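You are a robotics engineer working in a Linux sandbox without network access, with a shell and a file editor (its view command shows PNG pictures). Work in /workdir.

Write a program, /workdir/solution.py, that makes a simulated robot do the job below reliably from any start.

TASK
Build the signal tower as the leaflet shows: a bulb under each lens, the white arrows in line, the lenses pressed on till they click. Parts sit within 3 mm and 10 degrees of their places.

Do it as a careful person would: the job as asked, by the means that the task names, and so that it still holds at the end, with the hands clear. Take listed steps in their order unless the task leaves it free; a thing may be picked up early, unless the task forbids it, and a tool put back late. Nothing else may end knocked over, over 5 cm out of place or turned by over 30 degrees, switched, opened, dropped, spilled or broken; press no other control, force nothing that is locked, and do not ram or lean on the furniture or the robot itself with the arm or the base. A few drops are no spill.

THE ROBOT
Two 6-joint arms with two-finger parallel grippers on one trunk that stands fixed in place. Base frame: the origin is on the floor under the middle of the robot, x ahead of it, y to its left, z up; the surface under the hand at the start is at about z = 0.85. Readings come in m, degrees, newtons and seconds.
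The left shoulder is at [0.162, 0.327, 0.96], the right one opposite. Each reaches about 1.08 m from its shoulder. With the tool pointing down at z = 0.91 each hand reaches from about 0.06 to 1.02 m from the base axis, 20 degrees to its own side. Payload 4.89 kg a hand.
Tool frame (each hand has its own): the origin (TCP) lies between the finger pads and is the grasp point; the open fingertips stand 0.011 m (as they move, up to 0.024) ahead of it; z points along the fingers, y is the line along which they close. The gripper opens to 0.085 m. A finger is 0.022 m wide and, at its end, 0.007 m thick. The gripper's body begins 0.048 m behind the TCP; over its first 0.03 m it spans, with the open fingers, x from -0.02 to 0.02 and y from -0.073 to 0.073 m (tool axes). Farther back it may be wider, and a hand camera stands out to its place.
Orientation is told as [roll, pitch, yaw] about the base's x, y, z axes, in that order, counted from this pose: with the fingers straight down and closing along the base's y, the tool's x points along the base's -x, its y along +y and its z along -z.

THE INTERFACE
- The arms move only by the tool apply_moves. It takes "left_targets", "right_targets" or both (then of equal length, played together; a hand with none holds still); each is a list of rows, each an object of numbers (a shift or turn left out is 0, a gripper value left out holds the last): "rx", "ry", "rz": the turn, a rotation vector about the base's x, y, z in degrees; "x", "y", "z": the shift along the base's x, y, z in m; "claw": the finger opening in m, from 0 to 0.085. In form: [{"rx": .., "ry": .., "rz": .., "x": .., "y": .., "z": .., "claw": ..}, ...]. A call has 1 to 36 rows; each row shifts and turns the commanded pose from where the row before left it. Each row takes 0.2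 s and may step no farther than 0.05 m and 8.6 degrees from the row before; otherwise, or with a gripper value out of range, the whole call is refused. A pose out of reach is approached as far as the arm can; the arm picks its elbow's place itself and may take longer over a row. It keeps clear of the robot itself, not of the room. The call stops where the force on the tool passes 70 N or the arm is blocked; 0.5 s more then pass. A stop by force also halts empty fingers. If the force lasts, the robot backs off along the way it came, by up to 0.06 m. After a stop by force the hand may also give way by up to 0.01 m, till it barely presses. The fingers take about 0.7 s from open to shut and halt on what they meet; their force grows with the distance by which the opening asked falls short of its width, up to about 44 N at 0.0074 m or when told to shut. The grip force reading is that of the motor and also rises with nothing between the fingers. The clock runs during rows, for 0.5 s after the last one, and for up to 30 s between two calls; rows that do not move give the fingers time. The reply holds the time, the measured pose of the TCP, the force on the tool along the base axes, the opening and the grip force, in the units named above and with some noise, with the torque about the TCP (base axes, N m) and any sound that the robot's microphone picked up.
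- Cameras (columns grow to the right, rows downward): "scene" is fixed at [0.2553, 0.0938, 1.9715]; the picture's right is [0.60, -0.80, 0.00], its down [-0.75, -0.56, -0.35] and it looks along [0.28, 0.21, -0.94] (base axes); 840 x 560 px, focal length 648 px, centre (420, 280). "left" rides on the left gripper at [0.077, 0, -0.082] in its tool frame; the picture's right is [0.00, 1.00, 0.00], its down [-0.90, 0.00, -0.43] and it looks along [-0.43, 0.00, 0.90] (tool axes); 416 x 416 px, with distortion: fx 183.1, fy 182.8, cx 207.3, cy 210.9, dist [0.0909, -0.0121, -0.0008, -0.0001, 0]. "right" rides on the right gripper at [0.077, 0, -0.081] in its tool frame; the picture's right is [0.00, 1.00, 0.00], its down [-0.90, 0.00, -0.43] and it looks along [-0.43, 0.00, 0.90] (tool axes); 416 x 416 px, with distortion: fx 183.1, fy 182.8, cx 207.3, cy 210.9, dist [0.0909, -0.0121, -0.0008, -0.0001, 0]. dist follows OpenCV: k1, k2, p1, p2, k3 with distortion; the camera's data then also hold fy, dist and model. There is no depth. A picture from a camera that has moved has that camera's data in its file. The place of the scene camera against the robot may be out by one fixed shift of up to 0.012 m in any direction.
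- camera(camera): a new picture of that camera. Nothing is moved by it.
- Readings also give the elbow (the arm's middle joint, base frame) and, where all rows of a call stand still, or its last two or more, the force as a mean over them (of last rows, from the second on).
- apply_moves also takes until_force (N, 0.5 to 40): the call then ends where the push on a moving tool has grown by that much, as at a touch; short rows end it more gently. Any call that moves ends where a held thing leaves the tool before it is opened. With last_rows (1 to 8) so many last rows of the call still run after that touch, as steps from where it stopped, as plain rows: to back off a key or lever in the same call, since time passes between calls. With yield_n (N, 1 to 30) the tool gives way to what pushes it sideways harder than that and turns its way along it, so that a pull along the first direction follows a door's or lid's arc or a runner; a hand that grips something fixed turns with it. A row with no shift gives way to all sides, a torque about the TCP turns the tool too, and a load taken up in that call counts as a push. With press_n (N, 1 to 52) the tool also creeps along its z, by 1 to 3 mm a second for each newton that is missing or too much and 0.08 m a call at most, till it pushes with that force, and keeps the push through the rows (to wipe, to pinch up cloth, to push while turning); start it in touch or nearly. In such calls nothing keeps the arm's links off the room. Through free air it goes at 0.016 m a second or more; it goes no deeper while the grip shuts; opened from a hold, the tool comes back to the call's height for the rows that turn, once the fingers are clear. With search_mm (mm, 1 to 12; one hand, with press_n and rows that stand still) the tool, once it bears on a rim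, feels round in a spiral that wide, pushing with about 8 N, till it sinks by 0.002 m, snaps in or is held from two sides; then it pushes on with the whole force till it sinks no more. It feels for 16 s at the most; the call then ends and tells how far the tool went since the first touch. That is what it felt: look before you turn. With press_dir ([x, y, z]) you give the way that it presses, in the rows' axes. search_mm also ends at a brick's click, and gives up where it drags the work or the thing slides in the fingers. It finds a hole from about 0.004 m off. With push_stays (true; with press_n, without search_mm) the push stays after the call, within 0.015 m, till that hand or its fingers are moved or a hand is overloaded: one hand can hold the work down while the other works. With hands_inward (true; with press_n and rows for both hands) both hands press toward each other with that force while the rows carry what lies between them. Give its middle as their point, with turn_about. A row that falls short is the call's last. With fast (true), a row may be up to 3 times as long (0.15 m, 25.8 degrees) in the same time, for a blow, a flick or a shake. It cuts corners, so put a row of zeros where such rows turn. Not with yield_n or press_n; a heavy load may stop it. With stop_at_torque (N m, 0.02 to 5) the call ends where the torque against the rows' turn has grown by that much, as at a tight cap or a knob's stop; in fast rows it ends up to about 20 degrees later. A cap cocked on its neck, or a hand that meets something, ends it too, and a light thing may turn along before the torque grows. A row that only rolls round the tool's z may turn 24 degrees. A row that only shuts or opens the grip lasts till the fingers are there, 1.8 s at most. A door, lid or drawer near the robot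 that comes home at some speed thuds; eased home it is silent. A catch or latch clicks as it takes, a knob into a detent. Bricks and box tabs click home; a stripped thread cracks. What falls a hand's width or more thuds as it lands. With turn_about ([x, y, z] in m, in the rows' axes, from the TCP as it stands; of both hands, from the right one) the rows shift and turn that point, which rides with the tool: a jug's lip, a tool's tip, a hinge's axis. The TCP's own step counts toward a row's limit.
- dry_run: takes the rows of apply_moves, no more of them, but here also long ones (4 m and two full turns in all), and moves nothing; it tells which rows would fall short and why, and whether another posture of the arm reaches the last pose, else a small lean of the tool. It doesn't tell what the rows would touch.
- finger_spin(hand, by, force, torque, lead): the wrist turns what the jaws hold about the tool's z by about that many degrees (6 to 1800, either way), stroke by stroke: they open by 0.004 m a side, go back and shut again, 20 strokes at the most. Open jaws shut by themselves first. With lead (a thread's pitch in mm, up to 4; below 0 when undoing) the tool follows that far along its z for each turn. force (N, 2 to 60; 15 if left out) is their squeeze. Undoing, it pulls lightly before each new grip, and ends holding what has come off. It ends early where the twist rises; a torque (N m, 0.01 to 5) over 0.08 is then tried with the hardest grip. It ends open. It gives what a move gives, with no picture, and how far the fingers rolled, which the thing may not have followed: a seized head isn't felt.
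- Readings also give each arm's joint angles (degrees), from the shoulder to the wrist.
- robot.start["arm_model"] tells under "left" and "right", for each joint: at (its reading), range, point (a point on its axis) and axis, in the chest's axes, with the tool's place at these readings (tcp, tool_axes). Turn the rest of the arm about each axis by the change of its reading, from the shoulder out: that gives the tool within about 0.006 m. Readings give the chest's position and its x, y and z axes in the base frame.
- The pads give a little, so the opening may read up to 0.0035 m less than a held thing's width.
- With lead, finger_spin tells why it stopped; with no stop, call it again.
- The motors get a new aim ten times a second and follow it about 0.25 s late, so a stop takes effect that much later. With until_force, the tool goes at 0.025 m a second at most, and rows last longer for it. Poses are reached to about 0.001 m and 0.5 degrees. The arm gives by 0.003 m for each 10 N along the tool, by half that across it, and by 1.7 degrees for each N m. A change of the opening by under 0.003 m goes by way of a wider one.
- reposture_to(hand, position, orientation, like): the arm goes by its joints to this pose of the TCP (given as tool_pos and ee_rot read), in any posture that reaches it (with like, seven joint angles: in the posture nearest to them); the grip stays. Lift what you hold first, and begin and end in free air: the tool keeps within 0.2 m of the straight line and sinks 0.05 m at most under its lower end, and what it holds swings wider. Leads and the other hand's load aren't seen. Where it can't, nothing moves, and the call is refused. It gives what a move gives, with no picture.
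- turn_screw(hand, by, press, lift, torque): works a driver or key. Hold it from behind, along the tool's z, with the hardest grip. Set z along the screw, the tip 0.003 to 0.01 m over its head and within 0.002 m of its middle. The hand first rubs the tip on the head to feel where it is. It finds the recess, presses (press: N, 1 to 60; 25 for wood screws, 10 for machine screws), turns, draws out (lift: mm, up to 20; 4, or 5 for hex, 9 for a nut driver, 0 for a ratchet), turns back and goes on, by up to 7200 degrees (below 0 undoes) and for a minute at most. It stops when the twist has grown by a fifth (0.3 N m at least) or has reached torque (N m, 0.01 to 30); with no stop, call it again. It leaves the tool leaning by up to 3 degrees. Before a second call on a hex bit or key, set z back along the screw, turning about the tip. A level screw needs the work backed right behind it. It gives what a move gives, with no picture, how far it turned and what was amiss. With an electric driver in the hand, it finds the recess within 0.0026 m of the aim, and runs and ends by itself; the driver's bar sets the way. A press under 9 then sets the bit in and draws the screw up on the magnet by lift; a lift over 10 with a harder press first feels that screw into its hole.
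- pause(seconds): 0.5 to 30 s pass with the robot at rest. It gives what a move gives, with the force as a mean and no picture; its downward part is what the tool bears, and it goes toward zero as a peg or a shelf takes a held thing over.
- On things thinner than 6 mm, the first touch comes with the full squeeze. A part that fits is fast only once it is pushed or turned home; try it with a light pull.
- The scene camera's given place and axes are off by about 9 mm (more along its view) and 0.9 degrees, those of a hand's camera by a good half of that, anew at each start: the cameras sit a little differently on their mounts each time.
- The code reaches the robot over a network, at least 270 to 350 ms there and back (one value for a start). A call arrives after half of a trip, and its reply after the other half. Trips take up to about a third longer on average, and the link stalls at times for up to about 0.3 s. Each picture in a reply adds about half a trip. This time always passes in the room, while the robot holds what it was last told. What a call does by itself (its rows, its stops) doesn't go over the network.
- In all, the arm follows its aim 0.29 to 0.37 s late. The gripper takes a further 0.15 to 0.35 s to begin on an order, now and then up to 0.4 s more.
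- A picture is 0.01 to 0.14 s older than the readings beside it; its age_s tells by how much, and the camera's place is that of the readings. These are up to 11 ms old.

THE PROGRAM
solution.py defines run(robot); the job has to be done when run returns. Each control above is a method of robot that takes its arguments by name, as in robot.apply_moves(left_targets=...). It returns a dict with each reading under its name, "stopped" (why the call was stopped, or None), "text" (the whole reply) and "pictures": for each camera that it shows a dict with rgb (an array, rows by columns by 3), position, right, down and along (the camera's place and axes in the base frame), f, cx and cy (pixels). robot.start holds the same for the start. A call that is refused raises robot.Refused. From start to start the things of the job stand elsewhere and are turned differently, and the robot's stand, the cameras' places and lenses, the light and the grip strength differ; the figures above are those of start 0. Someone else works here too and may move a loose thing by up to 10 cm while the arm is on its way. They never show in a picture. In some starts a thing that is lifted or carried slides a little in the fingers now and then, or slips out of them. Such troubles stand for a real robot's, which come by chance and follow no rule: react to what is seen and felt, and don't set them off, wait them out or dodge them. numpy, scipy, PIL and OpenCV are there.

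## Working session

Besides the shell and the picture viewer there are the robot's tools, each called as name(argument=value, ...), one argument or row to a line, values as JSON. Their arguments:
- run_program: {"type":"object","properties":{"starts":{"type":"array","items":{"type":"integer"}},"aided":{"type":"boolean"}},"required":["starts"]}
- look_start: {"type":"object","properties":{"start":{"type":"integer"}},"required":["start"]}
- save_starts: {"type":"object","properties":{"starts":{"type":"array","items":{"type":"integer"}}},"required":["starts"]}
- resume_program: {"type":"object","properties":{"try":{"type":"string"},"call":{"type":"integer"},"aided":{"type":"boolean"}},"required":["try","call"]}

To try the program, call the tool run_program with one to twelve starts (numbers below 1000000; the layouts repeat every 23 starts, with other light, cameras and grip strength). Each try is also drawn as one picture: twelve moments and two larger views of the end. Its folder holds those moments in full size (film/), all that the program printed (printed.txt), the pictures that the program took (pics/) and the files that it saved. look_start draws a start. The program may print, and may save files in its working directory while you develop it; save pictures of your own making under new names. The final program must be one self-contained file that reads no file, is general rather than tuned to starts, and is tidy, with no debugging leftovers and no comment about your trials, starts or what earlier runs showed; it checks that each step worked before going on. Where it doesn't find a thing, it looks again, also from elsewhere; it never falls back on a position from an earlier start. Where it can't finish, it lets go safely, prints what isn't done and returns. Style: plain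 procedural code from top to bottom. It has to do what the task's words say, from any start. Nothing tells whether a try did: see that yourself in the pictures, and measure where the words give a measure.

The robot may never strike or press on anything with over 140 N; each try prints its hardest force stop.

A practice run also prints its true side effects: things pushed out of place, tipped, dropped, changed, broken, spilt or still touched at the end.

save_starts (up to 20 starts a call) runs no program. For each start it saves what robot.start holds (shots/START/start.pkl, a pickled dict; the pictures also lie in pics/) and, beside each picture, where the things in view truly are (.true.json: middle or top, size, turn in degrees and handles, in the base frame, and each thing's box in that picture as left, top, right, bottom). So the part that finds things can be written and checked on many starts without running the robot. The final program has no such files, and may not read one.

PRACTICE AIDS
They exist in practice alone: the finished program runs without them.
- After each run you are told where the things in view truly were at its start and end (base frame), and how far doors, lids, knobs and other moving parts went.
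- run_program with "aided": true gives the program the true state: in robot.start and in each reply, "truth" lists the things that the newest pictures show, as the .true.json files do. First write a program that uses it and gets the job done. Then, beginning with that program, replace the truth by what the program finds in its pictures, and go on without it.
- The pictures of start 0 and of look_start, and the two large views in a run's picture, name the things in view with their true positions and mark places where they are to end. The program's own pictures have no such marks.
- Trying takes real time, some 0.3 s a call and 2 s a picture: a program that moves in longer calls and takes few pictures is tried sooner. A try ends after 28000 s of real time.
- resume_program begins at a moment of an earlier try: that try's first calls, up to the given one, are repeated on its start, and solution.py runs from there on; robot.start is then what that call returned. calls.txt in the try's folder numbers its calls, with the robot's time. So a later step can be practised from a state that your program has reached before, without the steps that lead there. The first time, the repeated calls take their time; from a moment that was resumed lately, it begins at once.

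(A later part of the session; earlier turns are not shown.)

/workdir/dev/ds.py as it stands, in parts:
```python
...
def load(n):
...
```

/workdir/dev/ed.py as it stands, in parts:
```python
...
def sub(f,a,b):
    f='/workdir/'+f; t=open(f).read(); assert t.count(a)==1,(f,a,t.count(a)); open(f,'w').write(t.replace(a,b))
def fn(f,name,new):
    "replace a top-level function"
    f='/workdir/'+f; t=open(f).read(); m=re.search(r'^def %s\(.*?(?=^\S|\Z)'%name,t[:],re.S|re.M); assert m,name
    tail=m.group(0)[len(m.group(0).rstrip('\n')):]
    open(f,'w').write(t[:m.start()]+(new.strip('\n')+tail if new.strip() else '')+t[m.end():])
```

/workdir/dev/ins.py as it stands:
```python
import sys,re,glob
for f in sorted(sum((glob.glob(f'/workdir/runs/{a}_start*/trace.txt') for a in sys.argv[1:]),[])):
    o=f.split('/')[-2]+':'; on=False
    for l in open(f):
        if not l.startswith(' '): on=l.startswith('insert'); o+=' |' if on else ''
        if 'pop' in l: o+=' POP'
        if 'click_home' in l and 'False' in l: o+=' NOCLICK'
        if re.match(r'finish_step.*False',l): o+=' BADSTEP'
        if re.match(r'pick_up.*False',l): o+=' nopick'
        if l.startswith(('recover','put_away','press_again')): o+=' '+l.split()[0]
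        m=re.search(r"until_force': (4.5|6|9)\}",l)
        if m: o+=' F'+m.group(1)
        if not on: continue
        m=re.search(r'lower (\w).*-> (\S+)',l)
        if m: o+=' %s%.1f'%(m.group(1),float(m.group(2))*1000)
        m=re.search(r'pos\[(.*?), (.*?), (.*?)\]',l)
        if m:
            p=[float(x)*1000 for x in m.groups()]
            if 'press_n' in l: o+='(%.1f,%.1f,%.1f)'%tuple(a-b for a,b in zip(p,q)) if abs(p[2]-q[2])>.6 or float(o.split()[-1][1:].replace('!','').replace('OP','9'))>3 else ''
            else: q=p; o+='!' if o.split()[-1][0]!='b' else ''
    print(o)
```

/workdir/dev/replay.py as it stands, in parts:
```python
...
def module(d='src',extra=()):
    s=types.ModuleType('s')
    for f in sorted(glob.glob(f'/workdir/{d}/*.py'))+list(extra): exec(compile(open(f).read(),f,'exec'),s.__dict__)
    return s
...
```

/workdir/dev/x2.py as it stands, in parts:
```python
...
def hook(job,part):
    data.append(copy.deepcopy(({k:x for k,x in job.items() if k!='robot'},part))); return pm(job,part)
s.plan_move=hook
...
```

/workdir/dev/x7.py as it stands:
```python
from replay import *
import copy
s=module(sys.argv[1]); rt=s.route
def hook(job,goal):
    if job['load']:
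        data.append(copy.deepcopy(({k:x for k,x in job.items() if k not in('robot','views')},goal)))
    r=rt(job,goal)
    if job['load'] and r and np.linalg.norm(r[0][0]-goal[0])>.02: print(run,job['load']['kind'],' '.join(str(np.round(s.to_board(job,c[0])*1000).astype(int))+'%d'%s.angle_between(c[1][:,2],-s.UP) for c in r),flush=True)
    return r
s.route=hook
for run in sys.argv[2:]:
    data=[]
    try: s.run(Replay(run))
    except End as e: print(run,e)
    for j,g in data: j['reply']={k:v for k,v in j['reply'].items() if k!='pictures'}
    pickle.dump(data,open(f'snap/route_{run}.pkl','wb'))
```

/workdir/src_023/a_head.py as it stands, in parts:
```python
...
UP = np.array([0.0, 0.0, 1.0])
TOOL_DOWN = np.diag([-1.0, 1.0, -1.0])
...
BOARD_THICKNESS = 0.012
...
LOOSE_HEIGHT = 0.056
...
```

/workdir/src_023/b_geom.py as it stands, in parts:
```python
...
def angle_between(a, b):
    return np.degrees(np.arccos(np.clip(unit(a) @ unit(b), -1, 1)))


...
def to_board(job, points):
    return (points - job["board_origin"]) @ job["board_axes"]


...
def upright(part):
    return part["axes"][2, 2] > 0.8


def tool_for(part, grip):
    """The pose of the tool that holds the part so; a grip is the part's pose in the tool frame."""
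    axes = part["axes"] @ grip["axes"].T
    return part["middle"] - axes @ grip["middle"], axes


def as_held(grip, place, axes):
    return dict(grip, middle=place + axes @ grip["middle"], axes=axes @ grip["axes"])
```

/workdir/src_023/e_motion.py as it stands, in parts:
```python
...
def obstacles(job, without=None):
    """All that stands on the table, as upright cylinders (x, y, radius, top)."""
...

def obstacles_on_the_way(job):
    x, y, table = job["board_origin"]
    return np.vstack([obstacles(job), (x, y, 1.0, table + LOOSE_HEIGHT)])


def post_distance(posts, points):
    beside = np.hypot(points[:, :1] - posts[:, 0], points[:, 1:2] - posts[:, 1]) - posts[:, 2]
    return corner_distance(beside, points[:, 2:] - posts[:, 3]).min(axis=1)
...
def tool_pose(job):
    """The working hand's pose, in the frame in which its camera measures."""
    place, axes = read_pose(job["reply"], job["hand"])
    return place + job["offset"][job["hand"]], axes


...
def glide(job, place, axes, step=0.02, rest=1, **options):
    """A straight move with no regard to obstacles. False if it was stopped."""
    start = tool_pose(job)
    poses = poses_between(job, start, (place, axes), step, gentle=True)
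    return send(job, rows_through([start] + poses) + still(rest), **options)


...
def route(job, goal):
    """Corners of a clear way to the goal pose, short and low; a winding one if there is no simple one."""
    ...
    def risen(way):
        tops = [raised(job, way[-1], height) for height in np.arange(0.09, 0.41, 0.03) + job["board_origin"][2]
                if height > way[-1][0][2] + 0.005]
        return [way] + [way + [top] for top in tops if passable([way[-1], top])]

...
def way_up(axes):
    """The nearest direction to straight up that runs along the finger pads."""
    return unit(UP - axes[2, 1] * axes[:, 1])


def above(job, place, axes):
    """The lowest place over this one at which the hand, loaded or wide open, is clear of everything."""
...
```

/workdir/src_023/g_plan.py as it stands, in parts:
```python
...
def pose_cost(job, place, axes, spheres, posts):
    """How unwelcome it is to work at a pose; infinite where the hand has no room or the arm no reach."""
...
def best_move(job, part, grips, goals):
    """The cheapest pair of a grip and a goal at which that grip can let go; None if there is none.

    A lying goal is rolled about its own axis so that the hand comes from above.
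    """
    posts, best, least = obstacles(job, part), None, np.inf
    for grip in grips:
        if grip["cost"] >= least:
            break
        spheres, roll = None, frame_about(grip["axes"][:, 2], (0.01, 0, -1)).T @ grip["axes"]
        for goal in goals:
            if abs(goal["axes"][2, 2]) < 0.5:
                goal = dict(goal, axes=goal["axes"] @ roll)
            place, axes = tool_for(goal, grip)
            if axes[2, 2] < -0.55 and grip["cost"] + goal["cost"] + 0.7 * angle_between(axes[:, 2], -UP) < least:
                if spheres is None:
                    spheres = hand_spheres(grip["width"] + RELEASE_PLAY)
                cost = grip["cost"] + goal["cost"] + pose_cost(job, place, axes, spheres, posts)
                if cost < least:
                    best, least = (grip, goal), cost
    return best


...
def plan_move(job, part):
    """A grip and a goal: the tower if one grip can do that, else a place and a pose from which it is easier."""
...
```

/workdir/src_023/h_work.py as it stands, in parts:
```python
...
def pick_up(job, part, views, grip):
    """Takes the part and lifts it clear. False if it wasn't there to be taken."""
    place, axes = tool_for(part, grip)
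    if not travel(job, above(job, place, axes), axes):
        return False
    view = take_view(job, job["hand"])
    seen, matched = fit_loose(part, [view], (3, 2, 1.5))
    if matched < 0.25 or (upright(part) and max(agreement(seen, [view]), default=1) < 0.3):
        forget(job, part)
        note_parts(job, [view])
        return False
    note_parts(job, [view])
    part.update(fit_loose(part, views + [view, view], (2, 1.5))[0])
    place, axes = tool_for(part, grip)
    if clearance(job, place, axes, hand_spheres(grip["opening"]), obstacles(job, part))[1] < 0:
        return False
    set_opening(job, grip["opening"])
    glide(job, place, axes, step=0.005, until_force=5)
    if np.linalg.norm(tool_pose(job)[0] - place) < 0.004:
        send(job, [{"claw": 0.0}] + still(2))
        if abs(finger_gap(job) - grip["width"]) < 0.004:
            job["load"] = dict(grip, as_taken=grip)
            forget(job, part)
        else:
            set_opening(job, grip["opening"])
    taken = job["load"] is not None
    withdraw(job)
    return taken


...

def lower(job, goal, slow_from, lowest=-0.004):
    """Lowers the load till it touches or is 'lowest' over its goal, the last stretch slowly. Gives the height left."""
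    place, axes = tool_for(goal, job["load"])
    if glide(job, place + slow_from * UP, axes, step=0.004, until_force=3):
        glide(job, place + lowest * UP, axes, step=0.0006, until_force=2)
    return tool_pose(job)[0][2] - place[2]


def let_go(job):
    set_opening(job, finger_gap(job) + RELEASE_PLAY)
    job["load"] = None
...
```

```bash
cd /workdir/dev; python3 - <<'E'
import pickle,numpy as np
D=pickle.load(open('/workdir/runs/023_start124/log.pkl','rb'))['log']
for i in range(172,199):
    n,k,r=D[i]
    if n=='camera': continue
    rows=k.get('left_targets',[])
    print(i+1,len(rows),np.round([sum(x.get(a,0) for x in rows)*1000 for a in 'xyz'],1),k.get('until_force'),r['left_tool_pos'],r['left_contact_force'],r['left_ee_rot'],(r.get('stopped') or '')[:40])
E
cd ..; python3 dev/ins.py 015 016 017 018 022 023 | grep "[gor][5-9]\.[0-9]" | sed 's/ b[0-9.-]*\(([^)]*)\)\?//g' | cut -c1-150
```

```text
173 8 [ 0.2 -0.2 72. ] None [0.7241, 0.1704, 0.955] [0.6, -0.1, -0.4] [0.1, 0.4, 43.8] 
174 33 [  53.6 -141.9  119.7] None [0.7784, 0.0291, 1.0742] [-0.6, 0.1, -0.3] [-0.4, 0.3, -44.7] 
176 6 [ -0.5  -0.6 -10.7] 3 [0.7784, 0.029, 1.0621] [-0.3, -0.2, 0.3] [0.0, -0.1, -44.7] 
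177 14 [-0.5 -0.5 -6.3] 2 [0.7777, 0.0285, 1.0574] [-0.3, 0.4, -0.7] [0.0, 0.6, -44.7] 
178 4 [ 0.  0. 20.] None [0.778, 0.0283, 1.0761] [-0.5, 0.0, -1.0] [0.0, 0.6, -44.7] 
179 4 [-0.1  0.2 -0.6] None [0.7781, 0.0284, 1.0756] [1.0, -0.1, -0.8] [0.0, 0.6, -44.7] 
181 7 [ -1.8   1.4 -12.6] 3 [0.7753, 0.0302, 1.063] [1.3, 0.8, -0.2] [0.0, 0.6, -44.7] 
182 16 [ 1.  -0.4 -7.7] 2 [0.7766, 0.0302, 1.0576] [0.9, -0.8, 0.2] [0.0, 0.5, -44.6] stopped in row 13 (left hand): the force
183 5 [ 0.  0. 28.] None [0.7765, 0.0303, 1.0848] [-0.3, -0.4, -1.4] [0.0, 0.6, -44.7] 
184 4 [ 1.3 -2.1 -9.8] None [0.7781, 0.0277, 1.0741] [0.1, 0.1, -0.4] [0.4, 0.2, -44.1] 
186 6 [  1.4  -1.  -10.9] 3 [0.7786, 0.0268, 1.0647] [-0.5, -0.5, -0.1] [0.0, 0.6, -44.7] 
187 19 [ 0.9 -0.1 -9.2] 2 [0.7805, 0.0272, 1.0571] [-0.8, 0.0, 0.8] [-0.4, 0.4, -44.7] stopped in row 15 (left hand): the force
188 5 [ 0.2  0.2 32. ] None [0.7815, 0.0269, 1.0893] [-0.4, 0.9, -0.1] [-0.4, 0.3, -44.7] 
189 4 [ -3.6   1.3 -14.1] None [0.7777, 0.0282, 1.076] [-0.2, -0.6, -0.5] [0.0, 0.6, -44.6] 
191 7 [ -2.8   3.4 -12.8] 3 [0.7743, 0.0316, 1.0632] [-0.6, -0.2, 0.0] [0.0, 0.6, -44.7] 
192 16 [ 0.6  0.  -7.7] 2 [0.7746, 0.0328, 1.0584] [-0.3, 0.3, 0.7] [0.3, 0.2, -44.1] stopped in row 11 (left hand): the force
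193 5 [-0.1 -0.1 36. ] None [0.7745, 0.0322, 1.0945] [0.5, 0.0, 0.3] [0.3, 0.2, -44.2] 
194 7 [  3.5  -3.7 -19.3] None [0.7778, 0.0293, 1.0752] [0.3, -0.3, -1.1] [-0.3, 0.4, -44.6] 
196 7 [  3.3  -4.  -12.2] 3 [0.7817, 0.0251, 1.0652] [0.8, 0.4, -0.4] [0.4, 0.4, -44.6] 
197 20 [-0.6  0.2 -9.9] 2 [0.7817, 0.0238, 1.0585] [0.4, -0.4, -0.1] [-0.3, 0.5, -44.6] stopped in row 10 (left hand): the force
198 5 [ 0.1  0.1 36. ] None [0.7816, 0.025, 1.0943] [-0.3, 0.0, -0.6] [-0.3, 0.5, -44.6] 
199 20 [-110.7  108.5 -138.3] None [0.6707, 0.1335, 0.9567] [-0.2, 0.8, -0.5] [0.3, 0.6, -44.6] 
015_start14: | | g4.1 | | o3.4 | POP(-0.4,0.4,-1.3) press_again | r5.1
016_start15: | | g4.8 | | o7.1! o5.2 | | r2.5
016_start22: | | g6.2! g4.0 | | o3.7
016_start26: | | g5.3! nopick | | o4.0 | | r4.5
016_start37: | | g2.9 | |! recover | o5.2 | | r4.3
017_start39: | | g6.0! g4.4 | | o3.8! | | r4.3!
017_start40: | | g5.1 | | o4.9 | | r1.8
018_start106: | | g4.7 | | o4.3 F4.5 | | r6.1! r4.6
018_start108: | | g5.2 | | o3.8 | | r4.3
018_start110: | | g5.2 | | o3.9 | | r4.0
022_start113: | | g3.6 | | o5.7 | | r5.8
022_start117: | | g3.0 | | o5.2 | | r4.2
022_start120: | |! recover | g4.3 | | o3.9 | |! recover nopick recover recover recover | r5.0
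023_start124: | | g3.6 | | o6.4! o6.4! o4.7 | POP(0.1,-0.1,-5.9) press_again | r5.9 r6.6! r5.9! r7.2! r7.5! put_away |! recover recover recover recove
023_start125: | | g5.8 | | o3.8 | | r2.5
023_start129: | | g5.7! | | o4.7 | | r4.9
023_start130: | | g5.0 | | o3.3 | | r4.1
023_start132: | | g5.5 nopick | | o3.0 | | r5.0!
023_start133: | |! recover | g3.2 | | o5.4 | | r4.7
```

```bash
cd /workdir/dev; cat > t25.py <<'E'
import pickle,numpy as np,glob,sys
np.set_printoptions(precision=2,suppress=True,linewidth=200)
seqs=[]; texts=set()
for f in sorted(glob.glob('/workdir/runs/023_start1*/log.pkl')):
    P=pickle.load(open(f,'rb')); D=P['log']; last={h:np.array(P['start'][h+'_tool_pos']) for h in('left','right')}; cur={'left':[],'right':[]}
    for n,k,r in D:
        if n=='camera': continue
        h='left' if 'left_targets' in k else 'right'; rows=k[h+'_targets']
        d=np.array([sum(x.get(a,0) for x in rows) for a in 'xyz']); p=np.array(r[h+'_tool_pos'])
        e=(p-last[h]-d)*1000; last[h]=p
        if r.get('stopped'): texts.add(r['stopped'][17:].split(':',1)[-1][-90:])
        if r.get('stopped') or 'press_n' in k or np.abs(e).max()>6: seqs.append(cur[h]); cur[h]=[]
        else: cur[h].append(np.r_[e,np.linalg.norm(d)*1000,'until_force' in k])
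    seqs+=list(cur.values())
pickle.dump(seqs,open('snap/seqs.pkl','wb'))
print(list(texts)[:4])
for lag in (1,2,3,4,6,8,12):
    E=np.array([np.sum(s[i:i+lag],axis=0)[:3] for s in seqs for i in range(1,len(s)-lag+1)])
    print(lag,len(E),E.std(0))
for lag in (1,2,3,4,6,8):
    E=np.array([np.sum(s[:lag],axis=0)[:3] for s in seqs if len(s)>=lag]); print('from stop',lag,len(E),E.mean(0),E.std(0))
A=np.array([x for s in seqs for x in s[1:]])
for a,b in ((0,.001),(.001,2),(2,5),(5,10),(10,20),(20,50),(50,999)):
    m=(A[:,3]>=a)&(A[:,3]<b); print(a,b,m.sum(),A[m,:3].std(0))
E
OMP_NUM_THREADS=1 python3 t25.py
```

```text
[" as was asked; the commanded pose now lies on the row's line, as far along as the tool got", ' the held thing left the tool; the commanded pose is now the measured one']
1 1643 [0.66 0.67 0.83]
2 1532 [0.78 0.79 1.04]
3 1421 [0.81 0.85 1.08]
4 1327 [0.86 0.86 1.09]
6 1139 [0.93 0.93 1.16]
8 951 [0.98 1.01 1.26]
12 603 [1.17 1.13 1.43]
from stop 1 122 [ 0.01 -0.03  0.11] [0.49 0.55 0.62]
from stop 2 111 [0.02 0.01 0.16] [0.55 0.55 0.68]
from stop 3 111 [-0.13  0.07 -0.74] [0.64 0.79 1.76]
from stop 4 94 [-0.16  0.08 -0.99] [0.72 0.75 1.74]
from stop 6 94 [-0.26 -0.1  -0.92] [0.87 0.75 1.73]
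from stop 8 94 [-0.24  0.04 -1.05] [0.86 0.89 1.76]
0 0.001 380 [0.16 0.14 0.31]
0.001 2 124 [0.63 0.54 0.64]
2 5 52 [0.58 0.52 0.65]
5 10 49 [0.61 0.63 0.77]
10 20 266 [0.73 0.76 1.13]
20 50 266 [0.67 0.76 0.99]
50 999 506 [0.85 0.81 0.87]
```

```bash
cd /workdir/dev; python3 - <<'E'
import pickle,numpy as np
np.set_printoptions(precision=2,suppress=True,linewidth=200)
seqs=pickle.load(open('snap/seqs.pkl','rb'))
for K in (1,.8,.6,.5,.4,.3,.2):
    E=[];F=[]
    for s in seqs:
        r=np.zeros(3)  # measured - estimate
        for x in s:
            e=x[:3]+r
            if x[3]>0.001: (F if x[4] else E).append(e); r=(1-K)*e
            else: r=e
    print(K,np.std(E,0),len(F),np.mean(F,0),np.std(F,0))
E
```

```text
1 [0.77 0.77 0.94] 249 [-0.03 -0.02  0.04] [0.61 0.67 0.74]
0.8 [0.73 0.73 0.91] 249 [-0.03 -0.02  0.03] [0.57 0.62 0.69]
0.6 [0.7 0.7 0.9] 249 [-0.03 -0.01  0.03] [0.55 0.59 0.65]
0.5 [0.69 0.7  0.91] 249 [-0.03 -0.01  0.02] [0.54 0.59 0.64]
0.4 [0.69 0.69 0.94] 249 [-0.04 -0.    0.  ] [0.54 0.59 0.63]
0.3 [0.7  0.7  0.98] 249 [-0.04 -0.   -0.04] [0.56 0.61 0.65]
0.2 [0.72 0.72 1.07] 249 [-0.06  0.   -0.15] [0.6  0.66 0.73]
```

```bash
cd /workdir/dev && python3 - <<'E'
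from ed import *
fn('src/h_work.py','lower','''
def lower(job, goal, slow_from, lowest=-0.004):
    """Lowers the load till it touches or is 'lowest' over its goal, the last stretch slowly. Gives the height left."""
    place, axes = tool_for(goal, job["load"])
    free = glide(job, place + slow_from * UP, axes, step=0.004, until_force=3)
    for _ in range(3):
        if free and tool_pose(job)[0][2] - place[2] > lowest + 0.001:
            free = glide(job, place + lowest * UP, axes, step=0.0006, until_force=2)
    return tool_pose(job)[0][2] - place[2]
''')
sub('src/h_work.py','dict(grip, as_taken=grip)','dict(grip, as_taken=grip, fallen=not upright(part))')
fn('src/e_motion.py','obstacles_on_the_way','''
def obstacles_on_the_way(job):
    """Adds a layer for loose parts not seen yet. A fallen part is turned over close to the table all the same."""
    x, y, table = job["board_origin"]
    layer = BOARD_THICKNESS if job["load"] and job["load"]["fallen"] else LOOSE_HEIGHT
    return np.vstack([obstacles(job), (x, y, 1.0, table + layer)])
''')
sub('src/e_motion.py','np.arange(0.09, 0.41, 0.03) + job["board_origin"][2]','np.geomspace(0.06, 0.4, 15) + job["board_origin"][2]')
E
export OMP_NUM_THREADS=1; (python3 x7.py src_023 023_start124 > /tmp/r1.txt & python3 x7.py src_022 022_start120 > /tmp/r2.txt; wait); (python3 x7.py src_023 023_start125 023_start127 > /tmp/r1.txt & python3 x7.py src_023 023_start134 > /tmp/r2.txt; wait)
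cat > t26.py <<'E'
from replay import *
import time
s=module('src'); o=module('src_023')
for f in sorted(glob.glob('snap/route_*.pkl')):
    for job,goal in pickle.load(open(f,'rb')):
        p,a=s.tool_pose(job); L=job['load']; h=job['hand']
        if s.upright(s.as_held(L,p,a)): continue
        L['fallen']=True
        p2=s.above(job,p-0.06*s.way_up(a),a); job['reply'][h+'_tool_pos']=p2-job['offset'][h]
        goal=s.above(job,goal[0]-0.06*s.way_up(goal[1]),goal[1]),goal[1]
        t=time.process_time(); r=s.route(job,goal); t=time.process_time()-t
        print(f[-7:-4],L['kind'],'%.1fs'%t,r and ' '.join(str(np.round(s.to_board(job,c[0])*1000).astype(int))+'%d'%s.angle_between(c[1][:,2],-s.UP) for c in r),flush=True)
E
python3 t26.py | sed 's/  */ /g'
```

```text
117 bulb 2.0s [-126 84 53]0 [-126 84 203]0 [ 13 -145 203]0 [ 13 -145 53]0
117 bulb 0.3s [ 20 -154 54]44 [ 20 -154 60]44 [ -6 -149 69]45 [ -6 -149 58]45
118 bulb 2.2s [ 63 285 53]0 [ 63 285 203]0 [ 33 -145 233]0 [ 33 -145 53]0
118 bulb 0.5s [ 40 -154 58]44 [ 40 -154 69]44 [ 11 -140 69]45 [ 11 -140 58]45
119 bulb 0.5s [-129 226 55]45 [-129 226 79]45 [ -49 -140 118]45 [ -49 -140 58]45
120 red 0.2s [-317 244 64]22 [-317 244 79]22 [-150 -16 69]22 [-150 -16 61]22
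120 red 0.4s [-133 -17 120]37 [-134 -27 135]37 [ -36 -136 58]52
120 red 0.6s [ -13 -145 51]0 [ -10 -140 51]0
120 red 0.6s [ -11 -141 51]0 [ -10 -140 51]0
120 red 0.6s [ -12 -142 51]0 [ -10 -140 51]0
120 red 0.6s [ -12 -141 52]0 [ -10 -140 51]0
120 red 0.6s [ -10 -143 51]0 [ -10 -140 51]0
120 red 0.4s [ -8 -138 76]37 [ -8 -138 118]37 [ -10 -140 177]52 [ -10 -140 61]52
120 red 0.3s [ 3 -143 57]52 [ 3 -143 69]52 [ -6 -140 69]37 [ -6 -140 60]37
120 red 0.3s [ 9 -134 90]37 [ 9 -134 103]37 [ 10 -140 103]52 [ 10 -140 61]52
120 red 0.4s [ 9 -137 139]52 [ 6 -138 60]37
121 bulb 0.4s [ 47 288 55]7 [ 47 288 69]7 [-151 238 69]7 [-151 238 55]7
121 bulb 0.3s [-157 227 54]45 [-157 227 60]45 [-166 249 69]45 [-166 249 58]45
124 red 0.5s [-107 80 60]1 [-107 80 69]1 [-148 76 60]0
124 red 1.2s [-145 73 85]53 [-145 73 135]53 [-164 71 203]37 [-146 80 60]37
124 red 0.4s [-277 13 50]44 [-277 13 69]44 [-150 20 79]45 [-150 20 58]45
124 red 0.3s [-212 48 52]45 [-212 48 69]45 [-150 40 79]45 [-150 40 58]45
125 red 0.3s [-152 -289 54]37 [-152 -289 69]37 [ -31 -200 79]52 [ -31 -200 61]52
125 red 0.6s [ -20 -184 57]52 [ -20 -184 69]52 [ -26 -178 69]37 [ -26 -178 60]37
127 bulb 2.0s [-23 284 52]0 [-23 284 203]0 [ -35 -143 233]0 [ -35 -143 53]0
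127 bulb 0.6s [ -44 -148 54]45 [ -44 -148 60]45 [ -44 -148 60]45 [ -39 -156 58]45
134 red 0.2s [-169 -169 52]46 [-169 -169 69]46 [-150 -160 69]45 [-150 -160 58]45
134 red 0.4s [-147 -170 60]51 [-147 -170 69]51 [-146 -160 69]37 [-146 -160 60]37
```

```bash
cd /workdir/dev && python3 - <<'E'
from ed import *
sub('src/g_plan.py','''                cost = grip["cost"] + goal["cost"] + pose_cost(job, place, axes, spheres, posts)
''','''                turning = np.degrees(Rotation.from_matrix(goal["axes"] @ part["axes"].T).magnitude())
                cost = grip["cost"] + goal["cost"] + 0.1 * turning + pose_cost(job, place, axes, spheres, posts)
''')
E
cat > t27.py <<'E'
from replay import *
import time,copy
from scipy.spatial.transform import Rotation as R
s=module('src',['trace.py'])
for f in sys.argv[1:]:
  for i,(job,part) in enumerate(pickle.load(open(f'snap/plan_{f}.pkl','rb'))):
    grip,goal=s.plan_move(job,part); print(s._T[-1][10:])
    if s.upright(part): continue
    job['parts']=[p for p in job['parts'] if p is not part]; h=job['hand']
    job['load']=dict(grip,fallen=True); job['reply'][h+'_finger_gap']=grip['width']
    p,a=s.tool_for(part,grip); job['reply'][h+'_tool_pos']=s.above(job,p,a)-job['offset'][h]; job['reply'][h+'_ee_rot']=R.from_matrix(a@s.TOOL_DOWN.T).as_euler('xyz',degrees=True)
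    p,a=s.tool_for(goal,grip); r=s.route(job,(s.above(job,p,a),a))
    print('    ',r and ' '.join(str(np.round(s.to_board(job,c[0])*1000).astype(int))+'%d'%s.angle_between(c[1][:,2],-s.UP) for c in r),flush=True)
E
sed -i "s/if k!='robot'}/if k not in('robot','views')}/" x2.py; export OMP_NUM_THREADS=1; python3 x2.py src_023 023_start124 >/dev/null;  python3 t27.py 022_start120 023_start124 | sed 's/  */ /g'
```

```text
bulb(844.2 -113.1 864.4 t0 a37 s0.84) -> [grip(0.0 0.0 23.2 lean-0.0 spin-90 w0.041 c0) bulb(741.6 -77.0 952.2 t0 a45*)] @64s cpu2.8
green(564.8 -324.6 873.9 t0 a90* s0.82) -> [grip(0.0 0.0 9.0 lean-0.0 spin-0 w0.075 c0) green(741.4 -76.9 961.2 t0 a135*)] @130s cpu3.7
green(580.0 -250.3 885.7 t0 a27* s0.82) -> [grip(0.0 0.0 9.0 lean-0.0 spin-0 w0.075 c0) green(741.4 -76.9 961.2 t0 a135*)] @224s cpu3.6
bulb(723.7 70.9 863.9 t0 a37 s0.84) -> [grip(0.0 0.0 23.2 lean-0.0 spin-105 w0.041 c0) bulb(741.6 -77.1 992.2 t0 a45*)] @300s cpu3.5
orange(785.4 137.7 874.3 t0 a-61* s0.82) -> [grip(0.3 0.0 9.0 lean7.5 spin60 w0.075 c30) orange(741.5 -77.3 1001.2 t0 a135*)] @368s cpu2.1
bulb(645.5 -123.7 875.9 t0 a37 s0.86) -> [grip(0.0 0.0 23.2 lean-0.0 spin-105 w0.041 c0) bulb(741.8 -77.1 1032.2 t0 a45*)] @444s cpu3.7
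red(646.1 -17.4 876.5 t15 a-66* s0.70) -> [grip(0.0 0.0 11.9 lean-0.0 spin-0 w0.075 c11) red(741.4 -77.2 1038.2 t0 a135*)] @513s cpu3.3
red(713.8 300.8 875.1 t90 a-47 s0.83) -> [grip(5.0 0.0 7.6 lean82.5 spin-15 w0.075 c32) red(620.5 13.8 875.0 t90 a-75)] @648s cpu1.2
 [-280 241 59]16 [-279 236 69]16 [-145 -23 69]7 [-145 -23 60]7
red(688.7 321.8 874.6 t90 a-39 s0.83) -> [grip(5.0 0.0 6.9 lean90.0 spin-15 w0.075 c33) red(620.5 13.8 875.0 t90 a-75)] @682s cpu1.1
 [-312 238 62]14 [-311 233 69]14 [-146 -22 69]0 [-146 -22 60]0
red(629.6 2.9 870.9 t179 a39 s0.87) -> [grip(4.0 0.0 3.9 lean127.5 spin60 w0.075 c48) red(620.5 13.8 875.0 t90 a75)] @736s cpu5.8
 [-139 -17 52]52 [-139 -17 60]52 [-150 -19 69]37 [-150 -19 58]37
red(628.2 -163.1 886.7 t90 a-75 s0.82) -> [grip(3.0 0.0 10.9 lean37.5 spin-0 w0.075 c37) red(621.7 -155.9 883.2 t0 a105)] @790s cpu1.2
 [ -11 -146 57]52 [ -11 -146 69]52 [ -11 -146 69]37 [ -34 -138 60]37
red(631.0 -169.7 882.8 t180 a83 s0.85) -> [grip(3.0 0.0 3.0 lean142.5 spin75 w0.075 c35) red(636.0 -169.9 887.0 t90 a105)] @872s cpu6.1
 [ -17 -141 53]37 [ -17 -141 60]37 [ -10 -140 69]52 [ -10 -140 61]52
red(634.6 -170.2 882.8 t180 a49 s0.86) -> [grip(3.0 0.0 3.0 lean142.5 spin75 w0.075 c35) red(636.0 -169.9 887.0 t90 a105)] @923s cpu6.2
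 [ -14 -138 113]37 [ -10 -140 61]52
red(633.7 -170.3 882.8 t180 a56 s0.85) -> [grip(3.0 0.0 3.0 lean142.5 spin60 w0.075 c35) red(636.0 -169.9 887.0 t90 a105)] @974s cpu6.1
 [ -14 -139 113]37 [ -10 -140 61]52
red(634.1 -171.2 882.6 t180 a65 s0.85) -> [grip(3.0 0.0 3.0 lean142.5 spin60 w0.075 c36) red(636.0 -169.9 887.0 t90 a105)] @1025s cpu6.2
 [ -13 -139 113]37 [ -10 -140 61]52
red(633.2 -171.1 883.0 t180 a89 s0.85) -> [grip(3.0 0.0 3.0 lean142.5 spin75 w0.075 c34) red(636.0 -169.9 887.0 t90 a105)] @1112s cpu6.2
 [ -14 -140 109]37 [ -10 -140 61]52
red(634.3 -171.1 883.0 t180 a43 s0.85) -> [grip(3.0 0.0 3.0 lean142.5 spin75 w0.075 c35) red(636.0 -169.9 887.0 t90 a105)] @1163s cpu6.3
 [ -13 -139 113]37 [ -10 -140 61]52
red(634.4 -170.4 882.8 t180 a46 s0.85) -> [grip(3.0 0.0 3.0 lean142.5 spin90 w0.075 c35) red(636.0 -169.9 887.0 t90 a105)] @1214s cpu6.2
 [ -14 -139 53]37 [ -14 -139 60]37 [ -10 -140 69]52 [ -10 -140 61]52
red(639.5 -169.4 886.8 t90 a-74 s0.83) -> [grip(3.0 0.0 10.9 lean37.5 spin-0 w0.075 c37) red(636.0 -169.9 883.2 t0 a105)] @1268s cpu1.3
 [ 1 -142 57]52 [ 1 -142 69]52 [ 1 -142 69]37 [ -14 -138 60]37
red(648.3 -179.3 883.1 t180 a52 s0.85) -> [grip(3.0 0.0 3.0 lean142.5 spin90 w0.075 c35) red(650.2 -184.0 887.0 t90 a105)] @1353s cpu5.7
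 [ 2 -136 53]37 [ 10 -140 79]52 [ 10 -140 61]52
red(653.6 -191.2 886.9 t90 a107 s0.81) -> [grip(3.0 0.0 10.9 lean37.5 spin-0 w0.075 c37) red(650.2 -184.0 883.2 t0 a-75)] @1399s cpu1.2
 [ 9 -137 137]52 [ 14 -142 60]37
red(650.3 -183.4 882.5 t0 a107* s0.80) -> [grip(0.0 0.0 11.9 lean-0.0 spin-0 w0.075 c0) red(741.4 -77.2 1038.2 t0 a135*)] @1452s cpu3.4
bulb(939.7 199.1 876.5 t0 a37 s0.84) -> [grip(0.8 0.0 23.2 lean7.5 spin-150 w0.041 c5) bulb(778.6 29.6 952.8 t0 a46*)] @61s cpu2.3
green(653.1 60.7 880.3 t15 a69* s0.78) -> [grip(0.0 0.0 9.0 lean-0.0 spin-0 w0.075 c11) green(778.6 29.9 961.8 t0 a136*)] @123s cpu3.3
bulb(856.9 212.8 876.4 t0 a37 s0.82) -> [grip(0.0 0.0 23.2 lean-0.0 spin-105 w0.041 c20) bulb(778.3 29.5 992.8 t0 a46*)] @196s cpu3.5
orange(728.9 -62.3 886.6 t0 a45* s0.75) -> [grip(0.0 0.0 9.0 lean-0.0 spin15 w0.075 c6) orange(778.8 29.7 1001.8 t0 a136*)] @261s cpu2.6
bulb(656.2 -40.4 876.7 t0 a37 s0.85) -> [grip(0.0 0.0 23.2 lean-0.0 spin-105 w0.041 c0) bulb(778.5 29.4 1032.8 t0 a46*)] @359s cpu4.4
red(725.7 173.0 871.1 t0 a-136* s0.74) -> [grip(0.0 0.0 11.9 lean-0.0 spin-0 w0.075 c0) red(778.7 29.7 1038.8 t0 a136*)] @442s cpu3.0
red(670.8 135.2 871.1 t0 a136* s0.77) -> [grip(0.7 0.0 11.9 lean7.5 spin-0 w0.075 c8) red(778.7 29.3 1038.8 t0 a136*)] @547s cpu3.0
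red(755.8 166.1 874.6 t89 a-80 s0.80) -> [grip(5.0 0.0 6.9 lean90.0 spin-0 w0.075 c6) red(727.7 191.5 875.6 t90 a-104)] @630s cpu1.6
 [-108 79 63]1 [-108 79 69]1 [-148 76 60]0
red(727.8 192.3 875.2 t90 a-101 s0.83) -> [grip(3.0 0.0 10.9 lean37.5 spin-0 w0.075 c37) red(727.7 191.5 871.8 t0 a76)] @674s cpu1.0
 [-144 72 89]52 [-152 84 60]37
red(590.8 230.9 871.4 t179 a106 s0.85) -> [grip(4.0 0.0 3.9 lean127.5 spin45 w0.075 c48) red(685.7 148.7 875.6 t90 a76)] @772s cpu7.2
 [-280 15 52]51 [-280 15 69]51 [-150 21 79]37 [-150 21 58]37
red(662.6 208.1 871.4 t179 a90 s0.85) -> [grip(3.5 0.0 3.4 lean135.0 spin45 w0.075 c41) red(699.7 162.9 875.6 t90 a46)] @864s cpu7.0
 [-211 50 53]44 [-211 50 69]44 [-150 40 69]45 [-150 40 58]45
```

```bash
cd /workdir/dev && python3 - <<'E'
from ed import *
sub('src/g_plan.py','''            if axes[2, 2] < -0.55 and grip["cost"] + goal["cost"] + 0.7 * angle_between(axes[:, 2], -UP) < least:
''','''            turning = 3 - np.trace(goal["axes"].T @ part["axes"])
            cost = grip["cost"] + goal["cost"] + 5 * turning
            if axes[2, 2] < -0.55 and cost + 0.7 * angle_between(axes[:, 2], -UP) < least:
''')
sub('src/g_plan.py','''                turning = np.degrees(Rotation.from_matrix(goal["axes"] @ part["axes"].T).magnitude())
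                cost = grip["cost"] + goal["cost"] + 0.1 * turning + pose_cost(job, place, axes, spheres, posts)
''','''                cost += pose_cost(job, place, axes, spheres, posts)
''')
E
cd /workdir && dev/build.sh dev/trace.py && rm -rf src_024 && cp -r src src_024
```

```text
1668 solution.py
```

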